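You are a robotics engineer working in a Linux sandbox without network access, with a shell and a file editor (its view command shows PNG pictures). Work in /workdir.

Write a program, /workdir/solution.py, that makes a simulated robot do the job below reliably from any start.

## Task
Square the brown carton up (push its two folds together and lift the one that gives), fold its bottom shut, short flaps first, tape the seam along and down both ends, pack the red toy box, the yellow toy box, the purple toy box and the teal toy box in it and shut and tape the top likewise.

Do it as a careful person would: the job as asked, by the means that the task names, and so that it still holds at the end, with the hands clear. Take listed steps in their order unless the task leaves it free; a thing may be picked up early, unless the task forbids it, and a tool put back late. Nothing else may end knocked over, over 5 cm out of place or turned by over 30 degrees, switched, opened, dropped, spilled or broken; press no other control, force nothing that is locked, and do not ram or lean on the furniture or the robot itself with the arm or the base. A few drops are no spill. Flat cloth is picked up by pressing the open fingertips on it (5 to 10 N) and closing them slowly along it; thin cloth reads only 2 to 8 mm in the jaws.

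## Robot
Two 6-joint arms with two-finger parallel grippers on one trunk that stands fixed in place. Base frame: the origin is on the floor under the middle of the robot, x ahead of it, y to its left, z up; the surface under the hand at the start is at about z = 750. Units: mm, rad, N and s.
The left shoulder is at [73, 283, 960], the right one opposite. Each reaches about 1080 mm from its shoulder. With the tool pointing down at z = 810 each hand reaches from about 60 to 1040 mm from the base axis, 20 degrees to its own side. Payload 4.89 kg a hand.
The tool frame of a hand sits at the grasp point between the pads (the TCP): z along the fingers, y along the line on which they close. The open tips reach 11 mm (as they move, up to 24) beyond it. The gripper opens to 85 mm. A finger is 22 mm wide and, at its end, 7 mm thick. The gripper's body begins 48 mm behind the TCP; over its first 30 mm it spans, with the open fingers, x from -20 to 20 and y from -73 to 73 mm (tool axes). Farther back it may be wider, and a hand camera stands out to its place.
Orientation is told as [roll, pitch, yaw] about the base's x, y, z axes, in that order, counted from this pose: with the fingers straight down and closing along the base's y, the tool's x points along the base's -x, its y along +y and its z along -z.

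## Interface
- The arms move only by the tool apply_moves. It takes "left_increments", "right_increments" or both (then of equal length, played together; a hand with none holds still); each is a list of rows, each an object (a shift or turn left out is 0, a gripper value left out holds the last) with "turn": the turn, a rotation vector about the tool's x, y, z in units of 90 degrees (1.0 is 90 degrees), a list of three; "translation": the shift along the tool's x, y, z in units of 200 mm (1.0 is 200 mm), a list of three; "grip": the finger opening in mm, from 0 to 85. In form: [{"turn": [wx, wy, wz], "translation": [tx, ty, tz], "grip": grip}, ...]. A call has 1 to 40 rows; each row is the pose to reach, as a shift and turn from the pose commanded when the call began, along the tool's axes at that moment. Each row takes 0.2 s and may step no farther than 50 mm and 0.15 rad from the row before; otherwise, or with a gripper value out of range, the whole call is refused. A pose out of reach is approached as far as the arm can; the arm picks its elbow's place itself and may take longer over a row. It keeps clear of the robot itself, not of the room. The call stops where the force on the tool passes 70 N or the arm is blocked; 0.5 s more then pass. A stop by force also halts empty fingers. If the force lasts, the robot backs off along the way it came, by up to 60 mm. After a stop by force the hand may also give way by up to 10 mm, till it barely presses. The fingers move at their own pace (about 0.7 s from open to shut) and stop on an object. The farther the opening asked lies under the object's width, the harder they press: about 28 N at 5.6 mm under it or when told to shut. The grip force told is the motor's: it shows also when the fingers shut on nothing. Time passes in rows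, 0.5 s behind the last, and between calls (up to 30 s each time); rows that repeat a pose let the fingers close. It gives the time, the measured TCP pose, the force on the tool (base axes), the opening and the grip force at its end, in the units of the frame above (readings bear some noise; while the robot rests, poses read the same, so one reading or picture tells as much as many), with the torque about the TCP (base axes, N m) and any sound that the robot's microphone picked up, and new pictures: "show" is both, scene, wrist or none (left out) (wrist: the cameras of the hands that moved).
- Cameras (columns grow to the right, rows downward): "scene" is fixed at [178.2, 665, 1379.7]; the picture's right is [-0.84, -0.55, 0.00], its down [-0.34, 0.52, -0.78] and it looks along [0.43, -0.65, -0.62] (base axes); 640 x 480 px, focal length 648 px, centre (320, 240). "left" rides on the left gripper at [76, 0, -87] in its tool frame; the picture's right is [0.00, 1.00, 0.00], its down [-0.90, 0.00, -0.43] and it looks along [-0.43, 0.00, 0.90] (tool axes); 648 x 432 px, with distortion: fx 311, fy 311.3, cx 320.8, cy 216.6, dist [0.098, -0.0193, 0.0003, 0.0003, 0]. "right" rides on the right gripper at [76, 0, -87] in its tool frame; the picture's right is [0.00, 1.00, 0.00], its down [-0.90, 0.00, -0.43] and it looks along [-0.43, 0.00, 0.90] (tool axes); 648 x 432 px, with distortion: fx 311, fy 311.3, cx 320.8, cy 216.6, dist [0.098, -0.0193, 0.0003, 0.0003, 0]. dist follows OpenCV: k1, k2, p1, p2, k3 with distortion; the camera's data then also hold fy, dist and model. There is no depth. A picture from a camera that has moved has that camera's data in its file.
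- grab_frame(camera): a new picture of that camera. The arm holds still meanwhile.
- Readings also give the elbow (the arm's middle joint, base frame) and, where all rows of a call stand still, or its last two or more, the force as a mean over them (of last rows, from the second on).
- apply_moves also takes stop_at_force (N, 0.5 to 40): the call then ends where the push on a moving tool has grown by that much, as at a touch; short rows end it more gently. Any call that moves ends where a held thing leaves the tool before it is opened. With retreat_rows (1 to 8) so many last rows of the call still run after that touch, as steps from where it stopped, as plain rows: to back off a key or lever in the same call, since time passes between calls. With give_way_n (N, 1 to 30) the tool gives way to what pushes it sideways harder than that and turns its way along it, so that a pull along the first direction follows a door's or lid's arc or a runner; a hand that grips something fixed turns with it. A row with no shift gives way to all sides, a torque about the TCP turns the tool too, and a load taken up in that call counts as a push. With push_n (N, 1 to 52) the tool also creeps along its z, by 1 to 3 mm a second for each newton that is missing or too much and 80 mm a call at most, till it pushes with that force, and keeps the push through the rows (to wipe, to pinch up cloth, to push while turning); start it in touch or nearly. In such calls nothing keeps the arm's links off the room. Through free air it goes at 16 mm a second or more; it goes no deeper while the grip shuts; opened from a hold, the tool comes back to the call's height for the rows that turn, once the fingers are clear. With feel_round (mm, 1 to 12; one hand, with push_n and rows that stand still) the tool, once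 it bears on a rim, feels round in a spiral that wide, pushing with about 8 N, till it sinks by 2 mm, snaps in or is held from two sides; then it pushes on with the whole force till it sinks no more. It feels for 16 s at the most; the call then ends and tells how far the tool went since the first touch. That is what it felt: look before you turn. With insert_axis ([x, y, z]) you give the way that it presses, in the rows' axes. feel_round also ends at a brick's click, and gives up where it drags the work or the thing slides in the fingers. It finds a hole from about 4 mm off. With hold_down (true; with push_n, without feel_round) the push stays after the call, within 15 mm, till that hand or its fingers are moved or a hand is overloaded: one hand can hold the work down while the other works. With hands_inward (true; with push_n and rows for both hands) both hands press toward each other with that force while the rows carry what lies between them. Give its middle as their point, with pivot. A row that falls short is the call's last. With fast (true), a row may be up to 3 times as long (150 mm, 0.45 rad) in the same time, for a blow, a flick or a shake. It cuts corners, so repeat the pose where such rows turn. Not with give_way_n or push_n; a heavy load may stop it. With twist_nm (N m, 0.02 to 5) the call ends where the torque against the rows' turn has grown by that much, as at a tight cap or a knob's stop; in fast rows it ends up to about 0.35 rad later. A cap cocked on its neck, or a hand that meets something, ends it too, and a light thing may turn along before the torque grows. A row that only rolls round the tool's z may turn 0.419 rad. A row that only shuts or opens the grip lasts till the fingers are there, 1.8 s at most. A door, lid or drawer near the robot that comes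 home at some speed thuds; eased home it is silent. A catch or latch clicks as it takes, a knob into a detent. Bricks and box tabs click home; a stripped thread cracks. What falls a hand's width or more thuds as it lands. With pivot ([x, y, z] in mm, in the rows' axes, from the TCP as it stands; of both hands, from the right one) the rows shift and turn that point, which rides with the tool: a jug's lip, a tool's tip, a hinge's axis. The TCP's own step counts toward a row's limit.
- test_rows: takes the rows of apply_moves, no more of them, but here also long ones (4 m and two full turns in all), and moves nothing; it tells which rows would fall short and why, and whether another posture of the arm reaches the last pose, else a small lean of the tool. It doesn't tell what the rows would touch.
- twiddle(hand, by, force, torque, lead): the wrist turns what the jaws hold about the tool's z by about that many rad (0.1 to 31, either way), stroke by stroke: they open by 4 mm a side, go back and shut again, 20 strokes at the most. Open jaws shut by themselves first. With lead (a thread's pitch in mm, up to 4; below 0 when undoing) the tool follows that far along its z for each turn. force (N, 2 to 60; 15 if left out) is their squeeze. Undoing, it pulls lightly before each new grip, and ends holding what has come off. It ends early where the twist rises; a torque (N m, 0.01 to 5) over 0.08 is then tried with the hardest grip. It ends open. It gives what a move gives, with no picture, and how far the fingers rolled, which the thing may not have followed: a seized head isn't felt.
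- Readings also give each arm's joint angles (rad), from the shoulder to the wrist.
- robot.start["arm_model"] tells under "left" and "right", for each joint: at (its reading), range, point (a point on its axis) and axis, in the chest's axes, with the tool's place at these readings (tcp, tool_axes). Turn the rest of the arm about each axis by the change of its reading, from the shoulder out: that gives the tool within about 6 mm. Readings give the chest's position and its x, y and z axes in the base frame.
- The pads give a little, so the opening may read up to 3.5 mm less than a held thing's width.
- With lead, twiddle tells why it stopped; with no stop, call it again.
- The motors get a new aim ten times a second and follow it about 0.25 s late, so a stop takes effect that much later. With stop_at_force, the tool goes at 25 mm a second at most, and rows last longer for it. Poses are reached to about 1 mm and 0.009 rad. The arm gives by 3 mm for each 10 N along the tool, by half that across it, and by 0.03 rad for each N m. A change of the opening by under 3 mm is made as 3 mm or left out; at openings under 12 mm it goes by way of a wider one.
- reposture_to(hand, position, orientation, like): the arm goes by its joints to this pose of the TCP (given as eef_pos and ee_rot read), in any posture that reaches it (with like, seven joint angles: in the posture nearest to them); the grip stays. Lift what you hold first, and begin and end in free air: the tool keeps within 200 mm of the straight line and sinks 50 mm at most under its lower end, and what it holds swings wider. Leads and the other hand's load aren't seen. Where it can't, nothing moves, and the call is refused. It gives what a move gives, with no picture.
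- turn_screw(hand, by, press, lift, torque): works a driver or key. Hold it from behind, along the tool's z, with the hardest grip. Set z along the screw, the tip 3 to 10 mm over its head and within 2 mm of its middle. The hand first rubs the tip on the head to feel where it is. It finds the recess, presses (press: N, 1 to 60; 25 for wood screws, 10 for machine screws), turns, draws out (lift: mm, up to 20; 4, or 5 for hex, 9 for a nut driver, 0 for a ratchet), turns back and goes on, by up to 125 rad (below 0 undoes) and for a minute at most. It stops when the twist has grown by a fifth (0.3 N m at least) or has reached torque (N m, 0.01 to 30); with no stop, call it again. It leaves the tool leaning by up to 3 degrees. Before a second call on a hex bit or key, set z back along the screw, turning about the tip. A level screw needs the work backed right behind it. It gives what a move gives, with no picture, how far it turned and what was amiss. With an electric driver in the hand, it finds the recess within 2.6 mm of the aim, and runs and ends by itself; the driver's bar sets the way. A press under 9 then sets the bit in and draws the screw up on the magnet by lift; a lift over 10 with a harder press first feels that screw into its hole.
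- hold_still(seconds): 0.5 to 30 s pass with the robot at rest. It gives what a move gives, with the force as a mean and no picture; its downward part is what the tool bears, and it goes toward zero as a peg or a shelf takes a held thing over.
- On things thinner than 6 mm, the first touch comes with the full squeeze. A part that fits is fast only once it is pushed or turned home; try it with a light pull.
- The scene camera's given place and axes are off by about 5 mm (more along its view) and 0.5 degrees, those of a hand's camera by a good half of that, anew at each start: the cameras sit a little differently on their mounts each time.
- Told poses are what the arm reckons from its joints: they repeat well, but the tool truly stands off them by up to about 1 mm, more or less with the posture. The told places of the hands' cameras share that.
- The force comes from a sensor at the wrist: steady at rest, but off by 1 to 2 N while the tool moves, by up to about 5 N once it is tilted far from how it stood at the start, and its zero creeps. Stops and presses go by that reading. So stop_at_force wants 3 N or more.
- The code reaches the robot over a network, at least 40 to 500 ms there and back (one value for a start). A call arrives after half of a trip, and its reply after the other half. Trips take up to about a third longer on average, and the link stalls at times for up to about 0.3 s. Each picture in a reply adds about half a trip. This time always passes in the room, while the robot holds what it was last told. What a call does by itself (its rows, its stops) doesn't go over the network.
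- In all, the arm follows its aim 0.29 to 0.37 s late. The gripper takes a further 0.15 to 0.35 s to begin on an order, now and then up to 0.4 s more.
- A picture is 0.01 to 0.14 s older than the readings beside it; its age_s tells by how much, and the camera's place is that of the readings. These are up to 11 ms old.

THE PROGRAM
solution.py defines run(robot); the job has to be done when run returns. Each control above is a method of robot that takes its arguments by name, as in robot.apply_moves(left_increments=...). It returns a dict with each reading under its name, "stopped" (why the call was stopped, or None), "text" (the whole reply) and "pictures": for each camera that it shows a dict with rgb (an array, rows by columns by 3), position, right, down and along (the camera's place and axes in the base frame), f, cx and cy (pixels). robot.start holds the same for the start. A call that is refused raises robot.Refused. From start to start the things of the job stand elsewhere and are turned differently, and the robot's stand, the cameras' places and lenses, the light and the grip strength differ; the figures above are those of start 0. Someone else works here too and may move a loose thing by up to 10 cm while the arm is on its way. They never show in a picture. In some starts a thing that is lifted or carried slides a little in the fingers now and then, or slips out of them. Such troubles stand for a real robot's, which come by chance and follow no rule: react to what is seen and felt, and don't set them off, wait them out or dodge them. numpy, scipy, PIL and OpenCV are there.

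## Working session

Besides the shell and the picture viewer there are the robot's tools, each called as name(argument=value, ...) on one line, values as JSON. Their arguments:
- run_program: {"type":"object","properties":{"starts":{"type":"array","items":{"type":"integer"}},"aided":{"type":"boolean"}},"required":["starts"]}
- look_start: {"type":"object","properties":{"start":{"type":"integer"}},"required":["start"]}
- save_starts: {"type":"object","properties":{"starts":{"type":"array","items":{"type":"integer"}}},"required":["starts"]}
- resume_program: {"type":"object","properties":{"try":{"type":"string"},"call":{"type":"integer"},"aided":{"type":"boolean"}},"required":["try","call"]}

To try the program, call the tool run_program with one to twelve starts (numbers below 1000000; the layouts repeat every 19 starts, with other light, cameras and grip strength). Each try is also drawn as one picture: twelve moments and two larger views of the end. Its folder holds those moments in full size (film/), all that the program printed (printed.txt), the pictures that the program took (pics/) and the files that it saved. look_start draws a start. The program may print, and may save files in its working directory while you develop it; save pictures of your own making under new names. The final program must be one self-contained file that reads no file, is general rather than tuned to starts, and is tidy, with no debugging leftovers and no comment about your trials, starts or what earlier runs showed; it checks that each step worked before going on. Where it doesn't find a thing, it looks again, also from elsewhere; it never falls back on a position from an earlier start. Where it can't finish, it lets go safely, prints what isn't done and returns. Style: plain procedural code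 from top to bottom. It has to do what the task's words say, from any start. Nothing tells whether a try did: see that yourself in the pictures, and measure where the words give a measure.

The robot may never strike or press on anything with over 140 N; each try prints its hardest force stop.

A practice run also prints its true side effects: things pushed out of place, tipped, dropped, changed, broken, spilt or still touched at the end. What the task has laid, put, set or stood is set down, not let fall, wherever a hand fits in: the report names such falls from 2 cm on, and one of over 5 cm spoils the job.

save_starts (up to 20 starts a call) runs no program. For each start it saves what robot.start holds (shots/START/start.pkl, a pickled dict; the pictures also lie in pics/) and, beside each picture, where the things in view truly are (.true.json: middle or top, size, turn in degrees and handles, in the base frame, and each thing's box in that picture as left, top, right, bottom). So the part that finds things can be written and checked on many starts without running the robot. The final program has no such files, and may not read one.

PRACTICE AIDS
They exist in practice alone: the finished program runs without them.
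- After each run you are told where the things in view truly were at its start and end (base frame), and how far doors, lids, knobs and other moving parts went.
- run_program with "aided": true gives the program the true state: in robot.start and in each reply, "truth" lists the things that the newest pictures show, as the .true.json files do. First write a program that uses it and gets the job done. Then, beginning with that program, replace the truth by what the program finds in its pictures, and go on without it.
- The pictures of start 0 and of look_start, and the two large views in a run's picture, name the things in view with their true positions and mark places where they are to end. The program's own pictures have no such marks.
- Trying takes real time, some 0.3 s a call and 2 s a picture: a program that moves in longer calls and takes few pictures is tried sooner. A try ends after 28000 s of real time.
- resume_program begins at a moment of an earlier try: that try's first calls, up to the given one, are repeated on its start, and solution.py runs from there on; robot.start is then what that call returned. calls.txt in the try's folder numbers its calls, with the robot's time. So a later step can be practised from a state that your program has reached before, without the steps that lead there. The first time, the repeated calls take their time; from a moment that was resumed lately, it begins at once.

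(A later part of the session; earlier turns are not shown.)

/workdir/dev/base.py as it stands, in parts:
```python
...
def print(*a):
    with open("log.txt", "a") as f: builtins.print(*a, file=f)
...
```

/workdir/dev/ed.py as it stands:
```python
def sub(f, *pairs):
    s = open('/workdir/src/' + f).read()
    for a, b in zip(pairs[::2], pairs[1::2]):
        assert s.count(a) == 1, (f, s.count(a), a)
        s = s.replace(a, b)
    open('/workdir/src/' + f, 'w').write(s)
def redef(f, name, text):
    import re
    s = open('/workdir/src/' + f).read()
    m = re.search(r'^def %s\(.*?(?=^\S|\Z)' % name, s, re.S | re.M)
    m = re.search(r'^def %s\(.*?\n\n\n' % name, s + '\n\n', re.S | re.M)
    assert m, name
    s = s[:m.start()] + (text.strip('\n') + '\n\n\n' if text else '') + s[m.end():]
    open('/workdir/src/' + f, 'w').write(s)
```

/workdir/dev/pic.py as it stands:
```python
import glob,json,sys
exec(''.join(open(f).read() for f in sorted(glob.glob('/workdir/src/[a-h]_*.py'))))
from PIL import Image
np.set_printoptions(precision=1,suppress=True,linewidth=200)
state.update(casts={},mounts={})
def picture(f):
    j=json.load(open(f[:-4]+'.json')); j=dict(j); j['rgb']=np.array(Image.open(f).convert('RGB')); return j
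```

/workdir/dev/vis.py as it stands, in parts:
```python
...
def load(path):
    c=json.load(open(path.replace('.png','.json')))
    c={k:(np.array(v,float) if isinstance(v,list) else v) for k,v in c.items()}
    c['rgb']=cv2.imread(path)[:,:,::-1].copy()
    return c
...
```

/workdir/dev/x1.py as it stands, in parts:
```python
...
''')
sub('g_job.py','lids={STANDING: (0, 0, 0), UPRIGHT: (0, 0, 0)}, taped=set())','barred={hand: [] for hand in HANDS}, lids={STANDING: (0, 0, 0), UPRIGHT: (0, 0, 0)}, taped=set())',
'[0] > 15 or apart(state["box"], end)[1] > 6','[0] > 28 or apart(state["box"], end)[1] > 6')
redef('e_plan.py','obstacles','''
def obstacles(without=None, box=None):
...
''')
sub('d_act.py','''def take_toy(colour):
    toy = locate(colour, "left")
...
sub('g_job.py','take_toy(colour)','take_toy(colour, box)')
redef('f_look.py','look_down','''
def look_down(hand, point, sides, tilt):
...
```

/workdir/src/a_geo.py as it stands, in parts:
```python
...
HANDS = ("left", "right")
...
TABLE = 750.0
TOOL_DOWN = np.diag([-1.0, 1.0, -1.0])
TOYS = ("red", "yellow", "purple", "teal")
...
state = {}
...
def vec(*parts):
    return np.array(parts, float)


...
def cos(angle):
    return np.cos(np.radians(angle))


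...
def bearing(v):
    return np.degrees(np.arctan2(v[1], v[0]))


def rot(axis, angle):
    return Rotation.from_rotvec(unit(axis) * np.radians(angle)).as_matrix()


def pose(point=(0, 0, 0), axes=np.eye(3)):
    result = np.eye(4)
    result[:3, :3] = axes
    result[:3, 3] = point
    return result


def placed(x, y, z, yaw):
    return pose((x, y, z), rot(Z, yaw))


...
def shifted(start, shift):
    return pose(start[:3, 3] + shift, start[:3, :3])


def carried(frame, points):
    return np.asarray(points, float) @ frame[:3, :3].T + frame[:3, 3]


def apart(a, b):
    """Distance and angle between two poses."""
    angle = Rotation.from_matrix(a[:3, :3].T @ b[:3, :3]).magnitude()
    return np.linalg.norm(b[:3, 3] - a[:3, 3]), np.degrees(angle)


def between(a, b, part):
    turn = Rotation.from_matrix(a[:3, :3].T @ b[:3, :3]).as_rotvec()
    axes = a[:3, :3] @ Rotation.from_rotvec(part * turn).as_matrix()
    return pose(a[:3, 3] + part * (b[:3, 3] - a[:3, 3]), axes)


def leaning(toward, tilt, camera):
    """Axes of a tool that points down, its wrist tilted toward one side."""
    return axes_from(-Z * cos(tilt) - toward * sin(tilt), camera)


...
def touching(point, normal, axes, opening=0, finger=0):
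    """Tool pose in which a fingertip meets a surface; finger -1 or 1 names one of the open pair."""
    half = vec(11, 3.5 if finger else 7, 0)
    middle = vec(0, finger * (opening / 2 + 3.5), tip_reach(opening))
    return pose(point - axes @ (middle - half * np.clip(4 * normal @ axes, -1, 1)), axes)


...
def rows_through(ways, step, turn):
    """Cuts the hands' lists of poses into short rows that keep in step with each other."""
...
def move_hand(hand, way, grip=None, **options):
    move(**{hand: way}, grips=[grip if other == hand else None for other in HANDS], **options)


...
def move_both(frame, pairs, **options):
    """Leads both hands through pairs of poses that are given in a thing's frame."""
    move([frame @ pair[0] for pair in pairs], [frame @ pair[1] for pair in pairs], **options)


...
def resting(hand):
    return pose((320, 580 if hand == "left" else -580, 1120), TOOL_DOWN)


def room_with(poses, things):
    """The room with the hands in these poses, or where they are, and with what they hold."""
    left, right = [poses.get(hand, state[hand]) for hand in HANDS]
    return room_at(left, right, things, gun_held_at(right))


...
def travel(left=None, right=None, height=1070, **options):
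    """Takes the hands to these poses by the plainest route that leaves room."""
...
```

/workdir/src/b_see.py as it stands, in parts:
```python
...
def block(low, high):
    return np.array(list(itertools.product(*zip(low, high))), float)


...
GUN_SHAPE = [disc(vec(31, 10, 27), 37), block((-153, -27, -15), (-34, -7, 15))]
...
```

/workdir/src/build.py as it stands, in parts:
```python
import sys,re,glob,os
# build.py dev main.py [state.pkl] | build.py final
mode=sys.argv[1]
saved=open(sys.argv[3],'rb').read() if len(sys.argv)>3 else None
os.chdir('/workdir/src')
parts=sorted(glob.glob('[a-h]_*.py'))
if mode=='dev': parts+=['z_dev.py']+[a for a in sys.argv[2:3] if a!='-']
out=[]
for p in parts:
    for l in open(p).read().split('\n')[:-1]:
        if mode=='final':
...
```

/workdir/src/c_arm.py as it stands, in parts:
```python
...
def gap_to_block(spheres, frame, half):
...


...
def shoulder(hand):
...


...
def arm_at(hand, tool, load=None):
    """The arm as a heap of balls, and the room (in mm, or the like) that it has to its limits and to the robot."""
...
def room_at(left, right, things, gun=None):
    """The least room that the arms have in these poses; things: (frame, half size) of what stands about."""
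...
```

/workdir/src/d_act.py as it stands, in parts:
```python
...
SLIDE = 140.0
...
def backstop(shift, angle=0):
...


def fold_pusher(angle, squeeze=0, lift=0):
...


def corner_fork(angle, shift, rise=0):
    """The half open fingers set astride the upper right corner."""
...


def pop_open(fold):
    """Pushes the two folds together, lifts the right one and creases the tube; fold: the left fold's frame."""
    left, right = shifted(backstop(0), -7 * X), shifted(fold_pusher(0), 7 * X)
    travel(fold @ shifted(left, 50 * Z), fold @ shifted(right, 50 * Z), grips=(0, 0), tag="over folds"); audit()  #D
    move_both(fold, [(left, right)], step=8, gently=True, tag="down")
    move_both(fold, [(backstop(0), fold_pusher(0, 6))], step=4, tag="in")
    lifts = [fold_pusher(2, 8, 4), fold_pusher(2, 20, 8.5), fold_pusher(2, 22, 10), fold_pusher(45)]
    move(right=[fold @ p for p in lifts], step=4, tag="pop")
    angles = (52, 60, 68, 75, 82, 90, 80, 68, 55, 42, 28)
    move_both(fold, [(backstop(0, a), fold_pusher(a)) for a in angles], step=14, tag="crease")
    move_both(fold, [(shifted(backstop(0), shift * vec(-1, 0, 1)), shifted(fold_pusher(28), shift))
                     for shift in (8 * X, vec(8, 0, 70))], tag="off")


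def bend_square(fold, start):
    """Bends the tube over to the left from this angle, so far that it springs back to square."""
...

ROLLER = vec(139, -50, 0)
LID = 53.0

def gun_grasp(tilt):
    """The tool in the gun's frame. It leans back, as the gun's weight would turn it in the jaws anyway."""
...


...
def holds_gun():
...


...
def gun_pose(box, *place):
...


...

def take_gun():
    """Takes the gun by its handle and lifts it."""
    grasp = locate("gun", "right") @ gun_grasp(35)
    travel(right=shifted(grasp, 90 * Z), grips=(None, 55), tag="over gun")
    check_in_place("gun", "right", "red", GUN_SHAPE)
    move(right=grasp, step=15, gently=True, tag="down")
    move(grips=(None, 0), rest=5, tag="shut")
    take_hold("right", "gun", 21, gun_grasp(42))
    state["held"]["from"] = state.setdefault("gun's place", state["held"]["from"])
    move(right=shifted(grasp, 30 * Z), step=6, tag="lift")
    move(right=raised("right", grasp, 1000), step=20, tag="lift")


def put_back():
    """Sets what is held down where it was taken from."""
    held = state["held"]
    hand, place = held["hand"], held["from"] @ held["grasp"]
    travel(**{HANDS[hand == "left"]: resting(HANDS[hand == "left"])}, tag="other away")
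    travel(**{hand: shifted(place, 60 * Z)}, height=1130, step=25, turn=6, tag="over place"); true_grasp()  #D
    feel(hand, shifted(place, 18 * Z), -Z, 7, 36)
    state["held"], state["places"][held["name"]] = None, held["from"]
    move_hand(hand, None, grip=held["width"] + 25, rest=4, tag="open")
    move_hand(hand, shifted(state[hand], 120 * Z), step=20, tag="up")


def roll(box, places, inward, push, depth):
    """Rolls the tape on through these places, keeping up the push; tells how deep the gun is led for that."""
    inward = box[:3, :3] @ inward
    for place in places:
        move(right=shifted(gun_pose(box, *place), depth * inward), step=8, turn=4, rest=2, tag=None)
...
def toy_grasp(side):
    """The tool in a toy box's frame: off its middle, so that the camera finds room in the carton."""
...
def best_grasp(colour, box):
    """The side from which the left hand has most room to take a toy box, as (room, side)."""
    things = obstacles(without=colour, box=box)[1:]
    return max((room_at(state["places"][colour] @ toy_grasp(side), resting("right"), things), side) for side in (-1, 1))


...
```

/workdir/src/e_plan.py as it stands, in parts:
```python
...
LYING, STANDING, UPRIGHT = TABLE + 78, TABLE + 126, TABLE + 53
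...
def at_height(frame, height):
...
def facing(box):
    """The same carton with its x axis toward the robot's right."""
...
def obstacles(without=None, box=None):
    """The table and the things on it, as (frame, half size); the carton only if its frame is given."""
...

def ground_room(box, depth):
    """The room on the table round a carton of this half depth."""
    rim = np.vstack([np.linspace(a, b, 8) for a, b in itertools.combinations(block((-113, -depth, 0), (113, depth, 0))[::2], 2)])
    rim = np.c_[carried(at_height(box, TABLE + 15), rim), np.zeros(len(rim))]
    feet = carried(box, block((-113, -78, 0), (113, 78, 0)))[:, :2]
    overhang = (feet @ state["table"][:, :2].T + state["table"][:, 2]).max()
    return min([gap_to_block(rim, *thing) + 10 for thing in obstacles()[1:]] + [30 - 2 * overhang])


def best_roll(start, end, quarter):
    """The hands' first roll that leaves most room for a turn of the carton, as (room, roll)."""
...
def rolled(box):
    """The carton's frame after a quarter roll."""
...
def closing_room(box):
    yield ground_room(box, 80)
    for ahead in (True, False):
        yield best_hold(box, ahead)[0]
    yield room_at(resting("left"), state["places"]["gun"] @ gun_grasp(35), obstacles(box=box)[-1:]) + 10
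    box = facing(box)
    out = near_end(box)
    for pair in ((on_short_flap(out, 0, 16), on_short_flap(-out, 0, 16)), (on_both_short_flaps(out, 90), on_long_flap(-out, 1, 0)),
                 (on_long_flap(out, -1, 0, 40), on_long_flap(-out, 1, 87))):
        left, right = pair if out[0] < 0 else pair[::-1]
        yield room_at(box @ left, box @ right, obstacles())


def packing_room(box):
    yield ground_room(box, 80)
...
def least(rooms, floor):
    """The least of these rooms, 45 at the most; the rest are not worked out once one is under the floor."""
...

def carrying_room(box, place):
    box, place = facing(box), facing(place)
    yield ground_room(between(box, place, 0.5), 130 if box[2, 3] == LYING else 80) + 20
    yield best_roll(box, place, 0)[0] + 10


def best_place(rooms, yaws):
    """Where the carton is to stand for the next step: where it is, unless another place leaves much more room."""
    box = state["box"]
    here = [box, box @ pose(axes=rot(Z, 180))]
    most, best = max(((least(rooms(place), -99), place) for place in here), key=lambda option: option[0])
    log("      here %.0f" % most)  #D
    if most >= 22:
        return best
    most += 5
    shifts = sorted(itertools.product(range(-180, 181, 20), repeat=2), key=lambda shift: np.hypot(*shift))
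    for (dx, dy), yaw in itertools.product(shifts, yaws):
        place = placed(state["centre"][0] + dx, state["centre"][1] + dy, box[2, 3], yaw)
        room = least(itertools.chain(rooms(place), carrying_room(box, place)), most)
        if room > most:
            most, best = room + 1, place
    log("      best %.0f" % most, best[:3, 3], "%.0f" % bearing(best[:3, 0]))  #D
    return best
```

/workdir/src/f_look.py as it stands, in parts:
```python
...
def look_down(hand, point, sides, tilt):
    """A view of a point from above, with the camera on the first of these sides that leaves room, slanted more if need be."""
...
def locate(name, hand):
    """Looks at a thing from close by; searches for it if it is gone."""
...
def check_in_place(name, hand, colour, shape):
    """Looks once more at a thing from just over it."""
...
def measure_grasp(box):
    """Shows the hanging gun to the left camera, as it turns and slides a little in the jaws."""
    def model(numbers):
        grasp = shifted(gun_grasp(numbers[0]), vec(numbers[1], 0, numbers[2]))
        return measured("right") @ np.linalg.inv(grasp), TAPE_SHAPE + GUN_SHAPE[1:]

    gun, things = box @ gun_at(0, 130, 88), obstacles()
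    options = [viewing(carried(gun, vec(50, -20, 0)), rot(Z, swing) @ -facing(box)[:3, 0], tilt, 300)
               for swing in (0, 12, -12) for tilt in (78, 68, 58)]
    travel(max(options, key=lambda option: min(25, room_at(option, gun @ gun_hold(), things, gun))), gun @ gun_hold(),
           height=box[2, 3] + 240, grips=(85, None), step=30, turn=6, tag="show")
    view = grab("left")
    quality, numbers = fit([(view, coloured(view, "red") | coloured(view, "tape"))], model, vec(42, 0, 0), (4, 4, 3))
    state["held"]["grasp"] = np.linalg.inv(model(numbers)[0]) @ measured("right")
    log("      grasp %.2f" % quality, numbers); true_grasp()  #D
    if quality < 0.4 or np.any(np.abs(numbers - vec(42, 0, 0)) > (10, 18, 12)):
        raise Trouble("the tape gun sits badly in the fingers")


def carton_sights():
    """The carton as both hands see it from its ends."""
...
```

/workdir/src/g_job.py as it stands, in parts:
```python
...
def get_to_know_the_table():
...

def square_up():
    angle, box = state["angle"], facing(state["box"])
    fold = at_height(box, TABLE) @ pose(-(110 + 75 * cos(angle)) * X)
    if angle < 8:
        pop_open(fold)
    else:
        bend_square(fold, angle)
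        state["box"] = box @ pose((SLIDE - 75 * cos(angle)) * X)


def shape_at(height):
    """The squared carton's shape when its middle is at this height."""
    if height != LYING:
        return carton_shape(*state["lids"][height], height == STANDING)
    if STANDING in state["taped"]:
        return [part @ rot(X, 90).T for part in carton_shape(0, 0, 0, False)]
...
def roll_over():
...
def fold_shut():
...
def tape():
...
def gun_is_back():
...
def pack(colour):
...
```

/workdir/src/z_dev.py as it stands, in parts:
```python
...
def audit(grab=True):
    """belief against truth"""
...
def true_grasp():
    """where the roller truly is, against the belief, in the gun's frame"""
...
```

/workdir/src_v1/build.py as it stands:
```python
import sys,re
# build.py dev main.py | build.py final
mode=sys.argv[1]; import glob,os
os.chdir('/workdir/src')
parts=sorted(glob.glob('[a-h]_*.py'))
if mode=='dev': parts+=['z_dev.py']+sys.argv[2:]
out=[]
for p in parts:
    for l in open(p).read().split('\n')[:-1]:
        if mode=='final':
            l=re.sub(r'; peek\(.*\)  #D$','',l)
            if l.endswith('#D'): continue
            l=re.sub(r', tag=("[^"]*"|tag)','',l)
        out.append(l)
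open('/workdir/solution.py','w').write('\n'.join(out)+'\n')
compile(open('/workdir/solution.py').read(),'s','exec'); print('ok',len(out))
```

```bash
cd /workdir/dev; cat > dry.py <<'E'
# kinematic dry run of all layouts: tightest room per tag
import glob,sys,pickle,time,multiprocessing as mp
exec(''.join(open(f).read() for f in sorted(glob.glob('/workdir/src/[a-h]_*.py'))))
L=pickle.load(open('/workdir/dev/layouts.pkl','rb'))
G={2:(516,-671),3:(1016,-428),5:(466,-521),6:(466,-471),8:(416,-521),9:(416,-521),11:(516,-521),12:(466,-421),14:(566,-671),15:(516,-621),17:(566,-621),18:(466,-521)}
for k,g in G.items(): L[k]['gun']=placed(*g,779,55 if k==3 else 10)
np.set_printoptions(precision=0,suppress=True)
OUT=[]; W={'left':85,'right':85}; T={}; PH=['']
def log(*a):
    if a[0].startswith('      best'): OUT.append('[%s %s@%.0f,%.0f,%s]'%(PH[0],a[0].split()[1],a[1][0],a[1][1],a[2]))
found=audit=true_grasp=keep=check_in_place=lambda *a,**k:None
def move(left=None,right=None,grips=(None,None),step=40,turn=7.5,tag='',**o):
    ways={h:(w if isinstance(w,list) else [w]) for h,w in zip(HANDS,(left,right)) if w is not None}
    if not ways: return
    things=obstacles()
    if tag in ('look down','look at carton','over gun','over toy','show','other away','over place') and 'box' in state and state['box'][2,3] in (LYING,STANDING,UPRIGHT): things=things+[(f,h+(0,0,0)) for f,h in obstacles(box=state['box'])[-1:]]
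    if tag in ('down','lift','up','free','over folds','in','pop','crease','off','fork','to 104','open','out','left away'): things=things[1:]
    worst=(99,'')
    for row in rows_through(ways,30,7):
        r=room_with(row,things)
        if r<worst[0]: worst=(r,state['why'])
    state.update({h:w[-1] for h,w in ways.items()})
    if worst[0]<LIM and not (worst[1].startswith('thing') and tag in('down','lift','up','free')): OUT.append('%s/%s:%.0f%s'%(PH[0],tag,*worst))
def feel(hand,start,way,push,reach): move_hand(hand,[start,shifted(start,way*reach/2)],tag='free'); state['heard']='rip'; return reach/2
def roll(box,places,inward,push,depth): move(right=[gun_pose(box,*p) for p in places],tag='roll'); return 0
def take_hold(hand,name,width,grasp): state['held']={"hand":hand,"name":name,"width":width,"grasp":grasp,"from":state["places"].pop(name)}
def grab(c): return {'camera':np.eye(4)}
def coloured(*a): return 0
def find_in(v,n): return 1,T[n]
def fit(s,m,start,steps): return 1,start
def measured(h): return state[h]
def look_again(*a): state['views']=None; carton_sights()
LIM=float(sys.argv[1])
def job(k):
    OUT.clear(); T.clear(); T.update(L[k]); state.clear(); t0=time.time()
    state.update(heard='',held=None,views=None,mounts={},places={},barred={h:[] for h in HANDS},taped=set(),lids={STANDING:(0,0,0),UPRIGHT:(0,0,0)},left=pose((702,345,1016),TOOL_DOWN),right=pose((590,-281,1086),TOOL_DOWN))
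    def ph(p): PH[0]=p
    ph('know'); get_to_know_the_table(); look_again(); ph('sq'); state['angle']=0; square_up()
    state['box']=at_height(facing(state['box']),790)@pose(-10*X); look_again(); state['angle']=30; square_up(); state['box']=at_height(state['box'],LYING)
    def over(): roll_over(); state['box']=rolled(state['box']); look_again()
    def close(n):
        ph('fold'+n); h=state['box'][2,3]; fold_shut(); state['lids'][h]=(86,43,43); look_again(); ph('tape'+n); tape(); look_again(); state['taped'].add(h); gun_is_back()
    ph('roll1'); over(); close('1'); ph('roll2'); over(); ph('roll3'); over()
    for c in TOYS: ph(c); pack(c); look_down('left',state['box'][:3,3],(180,140,220),0)
    close('2'); travel(resting('left'),resting('right'))
    return '%d (%.0fs): '%(k,time.time()-t0)+' '.join(o for o in OUT if V or o[0]!='[')
V=len(sys.argv)>2 and sys.argv[2]=='v'
ks=[int(a) for a in sys.argv[3:]] or range(19)
with mp.Pool() as p:
    for s in p.imap(job,ks): print(s,flush=True)
E
nproc; OMP_NUM_THREADS=1 timeout 550 python3 dry.py 0
```

```text
2
0 (33s): fold1/fold:-5arms fold2/fold:-5arms
1 (27s): fold1/fold:-5arms fold2/fold:-5arms
2 (35s): fold1/fold:-5arms fold2/fold:-5arms
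3 (40s): fold1/fold:-5arms fold2/fold:-5arms
4 (178s): fold1/fold:-5arms tape1/over gun:-25Relbow tape1/down:-76Relbow tape1/lift:-64Relbow tape1/lift:-48Relbow tape1/show:-3Rmast tape1/left waits:-94arms tape1/beside:-71arms tape1/left over:-45arms tape1/free:-1arms tape1/left off:-77arms tape1/over place:-60Relbow tape1/free:-91Relbow tape1/up:-79Relbow tape1/look at carton:-16Rmast fold2/fold:-5arms fold2/to near:-5Rmast fold2/far:-5Rmast fold2/let go:-5Rmast fold2/free:-31Rown fold2/fold:-31Rown tape2/over gun:-25Relbow tape2/down:-76Relbow tape2/lift:-64Relbow tape2/lift:-48Relbow tape2/show:-2Rmast tape2/left waits:-47arms tape2/beside:-50arms tape2/left over:-61arms tape2/straddle:-62arms tape2/free:-60arms tape2/roll:-57arms tape2/corner:-60arms tape2/free:-67arms tape2/left off:-60arms tape2/roll:-8Lmast tape2/roll:-50arms tape2/left on:-26arms tape2/clear:-51arms tape2/:-53arms tape2/over place:-60Relbow tape2/free:-91Relbow tape2/up:-79Relbow tape2/look at carton:-16Rmast
5 (118s): fold1/fold:-5arms tape1/over gun:-8Relbow tape1/down:-35Relbow tape1/lift:-32Relbow tape1/lift:-23Relbow tape1/over place:-42Relbow tape1/free:-51Relbow tape1/up:-50Relbow fold2/fold:-5arms tape2/over gun:-8Relbow tape2/down:-35Relbow tape2/lift:-32Relbow tape2/lift:-23Relbow tape2/show:-37Rroll tape2/left waits:-37Rroll tape2/beside:-27Rroll tape2/left off:-10thing1 tape2/roll:-37Rroll tape2/roll:-66arms tape2/left on:-76arms tape2/straddle:-31arms tape2/corner:-38arms tape2/free:-15arms tape2/off:-83arms tape2/clear:-85arms tape2/:-87arms tape2/over box:-19Rroll tape2/other away:-19Rroll tape2/over place:-42Relbow tape2/free:-51Relbow tape2/up:-50Relbow
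6 (168s): fold1/fold:-5arms tape1/over gun:-32Relbow tape1/down:-63Relbow tape1/lift:-60Relbow tape1/lift:-50Relbow tape1/show:-6Rfar tape1/left waits:-71arms tape1/beside:-99arms tape1/left over:-95arms tape1/straddle:-32arms tape1/corner:-13arms tape1/left off:-79arms tape1/over place:-74Relbow tape1/free:-84Relbow tape1/up:-84Relbow tape1/look at carton:-37Rmast fold2/fold:-5arms tape2/over gun:-32Relbow tape2/down:-63Relbow tape2/lift:-60Relbow tape2/lift:-50Relbow tape2/left waits:-58arms tape2/beside:-43arms tape2/left over:-18arms tape2/free:-7arms tape2/left off:-21arms tape2/over place:-74Relbow tape2/free:-84Relbow tape2/up:-84Relbow tape2/look at carton:-37Rmast
7 (150s): fold1/fold:-5arms tape1/over gun:-32Relbow tape1/down:-63Relbow tape1/lift:-60Relbow tape1/lift:-50Relbow tape1/show:-3Rmast tape1/left waits:-3arms tape1/beside:-48arms tape1/left over:-34arms tape1/straddle:-47arms tape1/free:-40arms tape1/roll:-41arms tape1/corner:-61arms tape1/free:-53arms tape1/left off:-27arms tape1/over place:-74Relbow tape1/free:-84Relbow tape1/up:-84Relbow tape1/look at carton:-37Rmast fold2/fold:-5arms tape2/over gun:-32Relbow tape2/down:-63Relbow tape2/lift:-60Relbow tape2/lift:-50Relbow tape2/left waits:-59arms tape2/beside:-15arms tape2/left over:-13arms tape2/straddle:-6arms tape2/free:-17arms tape2/roll:-24arms tape2/corner:-28arms tape2/free:-33arms tape2/left off:-23arms tape2/over place:-74Relbow tape2/free:-84Relbow tape2/up:-84Relbow tape2/look at carton:-37Rmast
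8 (157s): fold1/fold:-5arms tape1/over gun:-25Relbow tape1/down:-76Relbow tape1/lift:-64Relbow tape1/lift:-48Relbow tape1/show:-3Rmast tape1/left waits:-77arms tape1/beside:-47arms tape1/left over:-35Lmast tape1/straddle:-7arms tape1/free:-15arms tape1/roll:-24arms tape1/corner:-24arms tape1/free:-26arms tape1/left off:-66arms tape1/over place:-60Relbow tape1/free:-91Relbow tape1/up:-79Relbow tape1/look at carton:-16Rmast fold2/fold:-5arms tape2/over gun:-25Relbow tape2/down:-76Relbow tape2/lift:-64Relbow tape2/lift:-48Relbow tape2/show:-2Rmast tape2/left waits:-38Lmast tape2/beside:-38Lmast tape2/left over:-27Lmast tape2/straddle:-17arms tape2/free:-28arms tape2/roll:-46arms tape2/corner:-37arms tape2/free:-54arms tape2/left off:-46arms tape2/roll:-20Lmast tape2/roll:-20Lmast tape2/left on:-2Lmast tape2/clear:-20Lmast tape2/:-22Lmast tape2/over place:-60Relbow tape2/free:-91Relbow tape2/up:-79Relbow tape2/look at carton:-16Rmast
9 (149s): fold1/fold:-5arms tape1/over gun:-25Relbow tape1/down:-76Relbow tape1/lift:-64Relbow tape1/lift:-48Relbow tape1/show:-3Rmast tape1/left waits:-85arms tape1/beside:-66arms tape1/left over:-29arms tape1/straddle:-3arms tape1/free:-11arms tape1/roll:-20arms tape1/corner:-20arms tape1/free:-22arms tape1/left off:-62arms tape1/roll:-3Lmast tape1/roll:-3Lmast tape1/clear:-3Lmast tape1/:-3Lmast tape1/over place:-60Relbow tape1/free:-91Relbow tape1/up:-79Relbow tape1/look at carton:-16Rmast fold2/fold:-5arms tape2/over gun:-25Relbow tape2/down:-76Relbow tape2/lift:-64Relbow tape2/lift:-48Relbow tape2/show:-2Rmast tape2/left waits:-54arms tape2/beside:-48arms tape2/left over:-25arms tape2/free:-5arms tape2/roll:-12arms tape2/corner:-19arms tape2/free:-22arms tape2/left off:-36arms tape2/roll:-3Lmast tape2/roll:-3Lmast tape2/clear:-3Lmast tape2/:-3Lmast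 tape2/over place:-60Relbow tape2/free:-91Relbow tape2/up:-79Relbow tape2/look at carton:-16Rmast
```

```bash
cd /workdir/dev; cat > q3.py <<'E'
from pic import *
import pickle
state['barred']={h:[] for h in HANDS}
L=pickle.load(open('/workdir/dev/layouts.pkl','rb'))
G={2:(516,-671),3:(1016,-428),5:(466,-521),6:(466,-471),8:(416,-521),9:(416,-521),11:(516,-521),12:(466,-421),14:(566,-671),15:(516,-621),17:(566,-621),18:(466,-521)}
for k in range(19):
    g=L[k]['gun'] if k not in G else placed(*G[k],779,55 if k==3 else 10)
    s=''
    for t in (42,35,28,21,14,7,0):
        r=arm_at('right',g@gun_grasp(t))[1]; w=min(state['why'],key=state['why'].get); s+=' %4.0f%s'%(r,w[:2])
    f=L[k]['flat']
    print(k,g[:2,3],'%.0f'%bearing(g[:3,0]),s,'| flat',f[:2,3],'%.0f'%bearing(f[:3,0]))
E
python3 q3.py
```

```text
0 [ 516. -571.] 10    21el   35el   53el   74el   97el  122ba  149ba | flat [ 514.5 -284.7] -95
1 [ 516. -571.] 10    21el   35el   53el   74el   97el  122ba  149ba | flat [ 487. -235.] -90
2 [ 516. -671.] 10    90el  101ba  116ba  133ba  152ba  173ba  196ba | flat [ 475.4 -345.3] -82
3 [1016. -428.] 55    61fa   53fa   42fa   29fa   15fa   -0fa  -17fa | flat [ 794.4 -224.4] -75
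4 [ 416. -521.] 10   -92el  -76el  -55el  -32el   -7el   18el   45el | flat [ 401.5 -214.1] -56
5 [ 466. -521.] 10   -52el  -35el  -15el    9el   34el   60el   88el | flat [ 468.4 -219.9] -71
6 [ 466. -471.] 10   -84el  -63el  -38el  -12el   16el   45el   75el | flat [ 507.4 -129. ] -92
7 [ 466. -471.] 10   -84el  -63el  -38el  -12el   16el   45el   75el | flat [ 480.7 -172.1] -74
8 [ 416. -521.] 10   -92el  -76el  -55el  -32el   -7el   18el   45el | flat [ 387.4 -178. ] -89
9 [ 416. -521.] 10   -92el  -76el  -55el  -32el   -7el   18el   45el | flat [ 386.5 -133.4] -97
10 [ 416. -571.] 10   -45el  -35el  -19el   -1el   20el   42el   66el | flat [ 361.  -245.3] -82
11 [ 516. -521.] 10    -7el    9el   29el   52el   77el  104ba  132ba | flat [ 584.7 -183.2] -81
12 [ 466. -421.] 10  -102el  -80el  -53el  -24el    6el   37el   68el | flat [460.9 -99. ] -69
13 [ 416. -471.] 10  -132el -128el  -88el  -58el  -28el    1el   30el | flat [ 420.7 -138.6] -80
14 [ 566. -671.] 10   123ba  135ba  150ba  169ba  190ba  212ba  237ba | flat [ 537. -335.] -90
15 [ 516. -621.] 10    54el   67el   83el  101ba  123ba  146ba  170ba | flat [ 540.  -320.4] -55
16 [1016. -428.] 55    61fa   53fa   42fa   29fa   15fa   -0fa  -17fa | flat [ 793.6 -213.2] -41
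17 [ 566. -621.] 10    91el  104ba  120ba  140ba  162ba  187ba  213ba | flat [ 495.2 -305.6] -96
18 [ 466. -521.] 10   -52el  -35el  -15el    9el   34el   60el   88el | flat [ 431.7 -181.6] -101
```

```bash
cd /workdir/dev; cat > x2.py <<'E'
from ed import *
sub('d_act.py','''ROLLER = vec(139, -50, 0)
''','''ROLLER, NOSE, HANDLE = vec(139, -50, 0), vec(151, 0, -26), vec(-50, -17, -14)
PINCH = vec(-8, 0, 21)
''')
redef('d_act.py','gun_grasp','''
def gun_grasp(tilt, spot=HANDLE):
    """The tool in the gun's frame, leaning back. The gun's weight turns it in the jaws to a tilt of 42."""
    axes = leaning(-X, tilt, -X)
    return pose(spot - axes @ PINCH, axes)


def gun_tilt(place):
    """How far the hand can lean back over the gun, which may lie close to the shoulder."""
    return max(range(35, -15, -7), key=lambda tilt: min(0, arm_at("right", place @ gun_grasp(tilt))[1]))


def lifting_way(place, spot=HANDLE):
    """The hand's way up from the gun's place: the nose stays on the table while the gun turns in the jaws."""
    tilt = gun_tilt(place)
    way = [place @ pose(NOSE, rot(Y, angle)) @ pose(-NOSE) @ gun_grasp(tilt + angle, spot) for angle in np.linspace(0, 42 - tilt, 6)]
    return way + [shifted(way[-1], 45 * Z)]
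''')
redef('d_act.py','take_gun','''
def take_gun():
    """Takes the gun by its handle and lifts it."""
    way = lifting_way(locate("gun", "right"))
    travel(right=shifted(way[0], 90 * Z), grips=(None, 55), tag="over gun")
    check_in_place("gun", "right", "red", GUN_SHAPE)
    move(right=way[0], step=15, gently=True, tag="down")
    move(grips=(None, 0), rest=5, tag="shut")
    take_hold("right", "gun", 21, gun_grasp(42))
    state["held"]["from"] = state.setdefault("gun's place", state["held"]["from"])
    move(right=way[1:], step=8, tag="lift"); true_grasp()  #D
''')
redef('d_act.py','put_back','''
def put_back():
    """Sets what is held down where it was taken from."""
    held = state["held"]
    hand, place = held["hand"], held["from"]
    way = lifting_way(place, carried(held["grasp"], PINCH)) if holds_gun() else [place @ held["grasp"]]
    near = shifted(way[0], 18 * Z)
    way = [p for p in way[::-1] if p[2, 3] > near[2, 3]] or [shifted(near, 40 * Z)]
    travel(**{HANDS[hand == "left"]: resting(HANDS[hand == "left"])}, tag="other away")
    travel(**{hand: way[0]}, height=1130, step=25, turn=6, tag="over place"); true_grasp()  #D
    move_hand(hand, way, step=8, gently=True, tag="lower")
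    feel(hand, near, -Z, 7, 36)
    state["held"], state["places"][held["name"]] = None, place
    move_hand(hand, None, grip=held["width"] + 25, rest=4, tag="open")
    move_hand(hand, shifted(state[hand], 120 * Z), step=20, tag="up")
''')
sub('f_look.py','height=box[2, 3] + 240','height=box[2, 3] + 320')
sub('e_plan.py','''    yield room_at(resting("left"), state["places"]["gun"] @ gun_grasp(35), obstacles(box=box)[-1:]) + 10
''','','''        yield room_at(box @ left, box @ right, obstacles())
''','''        yield room_at(box @ left, box @ right, obstacles())
    gun = state["places"]["gun"]
    yield gap_to_block(arm_at("right", gun @ gun_grasp(gun_tilt(gun)))[0], *obstacles(box=box)[-1]) + 10
''')
sub('d_act.py','''    things = obstacles(without=colour, box=box)[1:]
    return max((room_at(state["places"][colour] @ toy_grasp(side), resting("right"), things), side) for side in (-1, 1))
''','''    things = obstacles(without=colour, box=box)[1:]
    return max((room_at(state["places"][colour] @ toy_grasp(side), resting("right"), things), side) for side in (-1, 1))
''')
E
python3 x2.py; sed -i "s/in('down','lift','up','free'))/in('down','lift','up','free','lower'))/; s/if worst\[0\]<LIM and/if worst[0]<(LIM if tag!='fold' else -7) and/" dry.py;  OMP_NUM_THREADS=1 timeout 570 python3 dry.py 0 | cut -c1-600
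```

```text
0 (39s): 
1 (32s): 
2 (42s): 
3 (46s): 
4 (45s): 
5 (29s): 
6 (29s): 
7 (23s): 
8 (26s): 
9 (35s): 
10 (34s): 
11 (34s): 
12 (31s): 
13 (53s): 
14 (26s): 
15 (36s): 
16 (186s): sq/fork over:-38Rfar sq/fork:-33Rfar sq/to 104:-41Rfar sq/left away:-8Rfar sq/back:-90Rfar roll1/look at carton:-71Rfar roll1/beside:-81Rfar roll1/near:-73Rfar roll1/squeeze:-43Rfar roll1/turn:-214Rfar roll1/set down:-213Rfar roll1/loose:-219Rfar roll1/free:-250Rfar roll1/look at carton:-225Rfar fold1/beside:-114Rfar fold1/near:-104Rfar fold1/squeeze:-73Rfar fold1/turn:-74Rfar fold1/set down:-51Rfar fold1/loose:-59Rfar fold1/free:-95Rfar fold1/look at carton:-79Rfar fold1/over short:-91Rfar fold1/short:-80Rfar fold1/up:-61Rfar fold1/open:-18Rfar tape1/beside:-95Rfar tape1/near:-84Rf
17 (26s): 
18 (30s): 
```

```bash
cd /workdir/dev; cat > x3.py <<'E'
from ed import *
sub('d_act.py','''def pop_open(fold):''','''def on_flat(height):
    """Both hands with their shut fingertips over the flat carton's walls."""
    return [touching(vec(side * 110, 0, height), Z, leaning(-Y, 15, -Y)) for side in (-1, 1)]


def drag_flat(start, end):
    """Slides the flat carton over the table under the fingertips."""
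    travel(*[start @ p for p in on_flat(50)], grips=(0, 0), tag="over flat"); audit()  #D
    pair = [shifted(p, -feel(hand, start @ p, -Z, 10, 22) * Z) for hand, p in zip(HANDS, on_flat(17))]
    move(*[[between(start, end, part) @ p for part in np.linspace(0, 1, 8)] for p in pair], step=10, turn=3, rest=2, tag="drag")
    move_both(end, [on_flat(60)], step=15, tag="up")


def pop_open(fold):''')
redef('e_plan.py','ground_room','''
def ground_room(box, depth, length=113):
    """The room on the table round a carton of this half depth and half length."""
    corners = block((-length, -depth, 0), (length, depth, 0))[::2]
    rim = np.vstack([np.linspace(a, b, 10) for a, b in itertools.combinations(corners, 2)])
    rim = np.c_[carried(at_height(box, TABLE + 15), rim), np.zeros(len(rim))]
    feet = carried(box, block((-113, -78, 0), (113, 78, 0)))[:, :2]
    overhang = (feet @ state["table"][:, :2].T + state["table"][:, 2]).max()
    return min([gap_to_block(rim, *thing) + 10 for thing in obstacles()[1:]] + [30 - 2 * overhang])


def squaring_room(flat):
    flat = facing(flat)
    fold, tube = flat @ pose(-185 * X), at_height(flat @ pose((SLIDE - 75) * X), LYING)
    yield ground_room(flat, 126, 185)
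    yield ground_room(tube, 126)
    for left, right in ((backstop(0), fold_pusher(0)), (backstop(0, 90), fold_pusher(90)), (backstop(0, 30), corner_fork(30, 14, 70)),
                        (backstop(SLIDE, 104), corner_fork(90, SLIDE + 30, 90))):
        yield room_at(fold @ left, fold @ right, obstacles()[1:])
    yield best_roll(tube, tube, 0)[0]
''')
redef('e_plan.py','carrying_room','''
def carrying_room(box, place):
    box, place = facing(box), facing(place)
    if box[2, 3] == TABLE:
        yield ground_room(between(box, place, 0.5), 126, 185) + 10
        yield min(room_at(*[frame @ p for p in on_flat(50)], obstacles()) for frame in (box, place))
    else:
        yield ground_room(between(box, place, 0.5), 130 if box[2, 3] == LYING else 80) + 20
        yield best_roll(box, place, 0)[0] + 10
''')
sub('e_plan.py','def best_place(rooms, yaws):','def best_place(rooms, yaws, enough=22):','if most >= 22:','if most >= enough:')
redef('g_job.py','square_up','''
def square_up():
    """Does the next of these: make room for the flat carton, pop it open, bend it square."""
    angle, box = state["angle"], facing(state["box"])
    fold = at_height(box, TABLE) @ pose(-(110 + 75 * cos(angle)) * X)
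    if angle >= 8:
        bend_square(fold, angle)
        state["box"] = box @ pose((SLIDE - 75 * cos(angle)) * X)
        return
    state["box"] = facing(best_place(squaring_room, (-90, -80, -70, -100, -60), 0))
    if sum(apart(box, state["box"])) > 1:
        drag_flat(box, state["box"])
    else:
        pop_open(fold)
''')
E
python3 x3.py; python3 - <<'E'
s=open('/workdir/dev/dry.py').read()
s=s.replace("state['angle']=0; square_up()\n","state['angle']=0; b0=facing(state['box']); OUT.append('[sq %.0f]'%least(squaring_room(b0),-99)); square_up()\n    if sum(apart(b0,state['box']))>1: OUT.append('DRAG'); look_again(); square_up()\n    if QUICK: return '%d '%k+' '.join(OUT)\n")
s=s.replace("LIM=float","import os; QUICK=os.environ.get('QUICK')\nLIM=float").replace("'open','out','left away')","'open','out','left away','drag')")
open('/workdir/dev/dry.py','w').write(s)
E
QUICK=1 OMP_NUM_THREADS=1 timeout 400 python3 dry.py 0 | cut -c1-200 | tr '\n' ';'; echo; OMP_NUM_THREADS=1 timeout 170 python3 dry.py 0 v 16 3 | cut -c1-600
```

```text
0 [sq 9];1 [sq 12];2 [sq 9];3 [sq 8];4 [sq 9];5 [sq 9];6 [sq 10];7 [sq 9];8 [sq 8];9 [sq 25];10 [sq 4];11 [sq 9];12 [sq 9];13 [sq 9];14 [sq 12];15 [sq 14];16 [sq -90] [sq 31@794,-213,-70] DRAG;17 [sq 9];18 [sq 1];
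16 (55s): [sq -90] [sq 31@794,-213,-70] DRAG [roll1 19@754,-213,-90] [fold1 15@674,-193,150] fold1/over short:-1Rfar [tape1 23@674,-193,150] [roll2 15@734,-133,-80] [roll3 20@734,-133,100] [red 21@694,-133,-110] [yellow 25@694,-133,-110] [purple 25@694,-133,-110] [fold2 39@654,-153,150]
3 (52s): [sq 8] [roll1 30@674,-164,-80] [fold1 23@654,-144,150] [tape1 27@654,-144,150] [roll2 16@674,-204,-70] [roll3 20@674,-204,-70] [red 18@654,-164,-70] [yellow 22@654,-164,-70] [purple 46@674,-104,-90] [fold2 39@654,-124,150]
```

```bash
cd /workdir/src; sed -i 's/(-90, -80, -70, -100, -60), 0))/(-90, -80, -70, -100, -60), -5))/' g_job.py; python3 build.py dev -
```

```text
ok 1573
```

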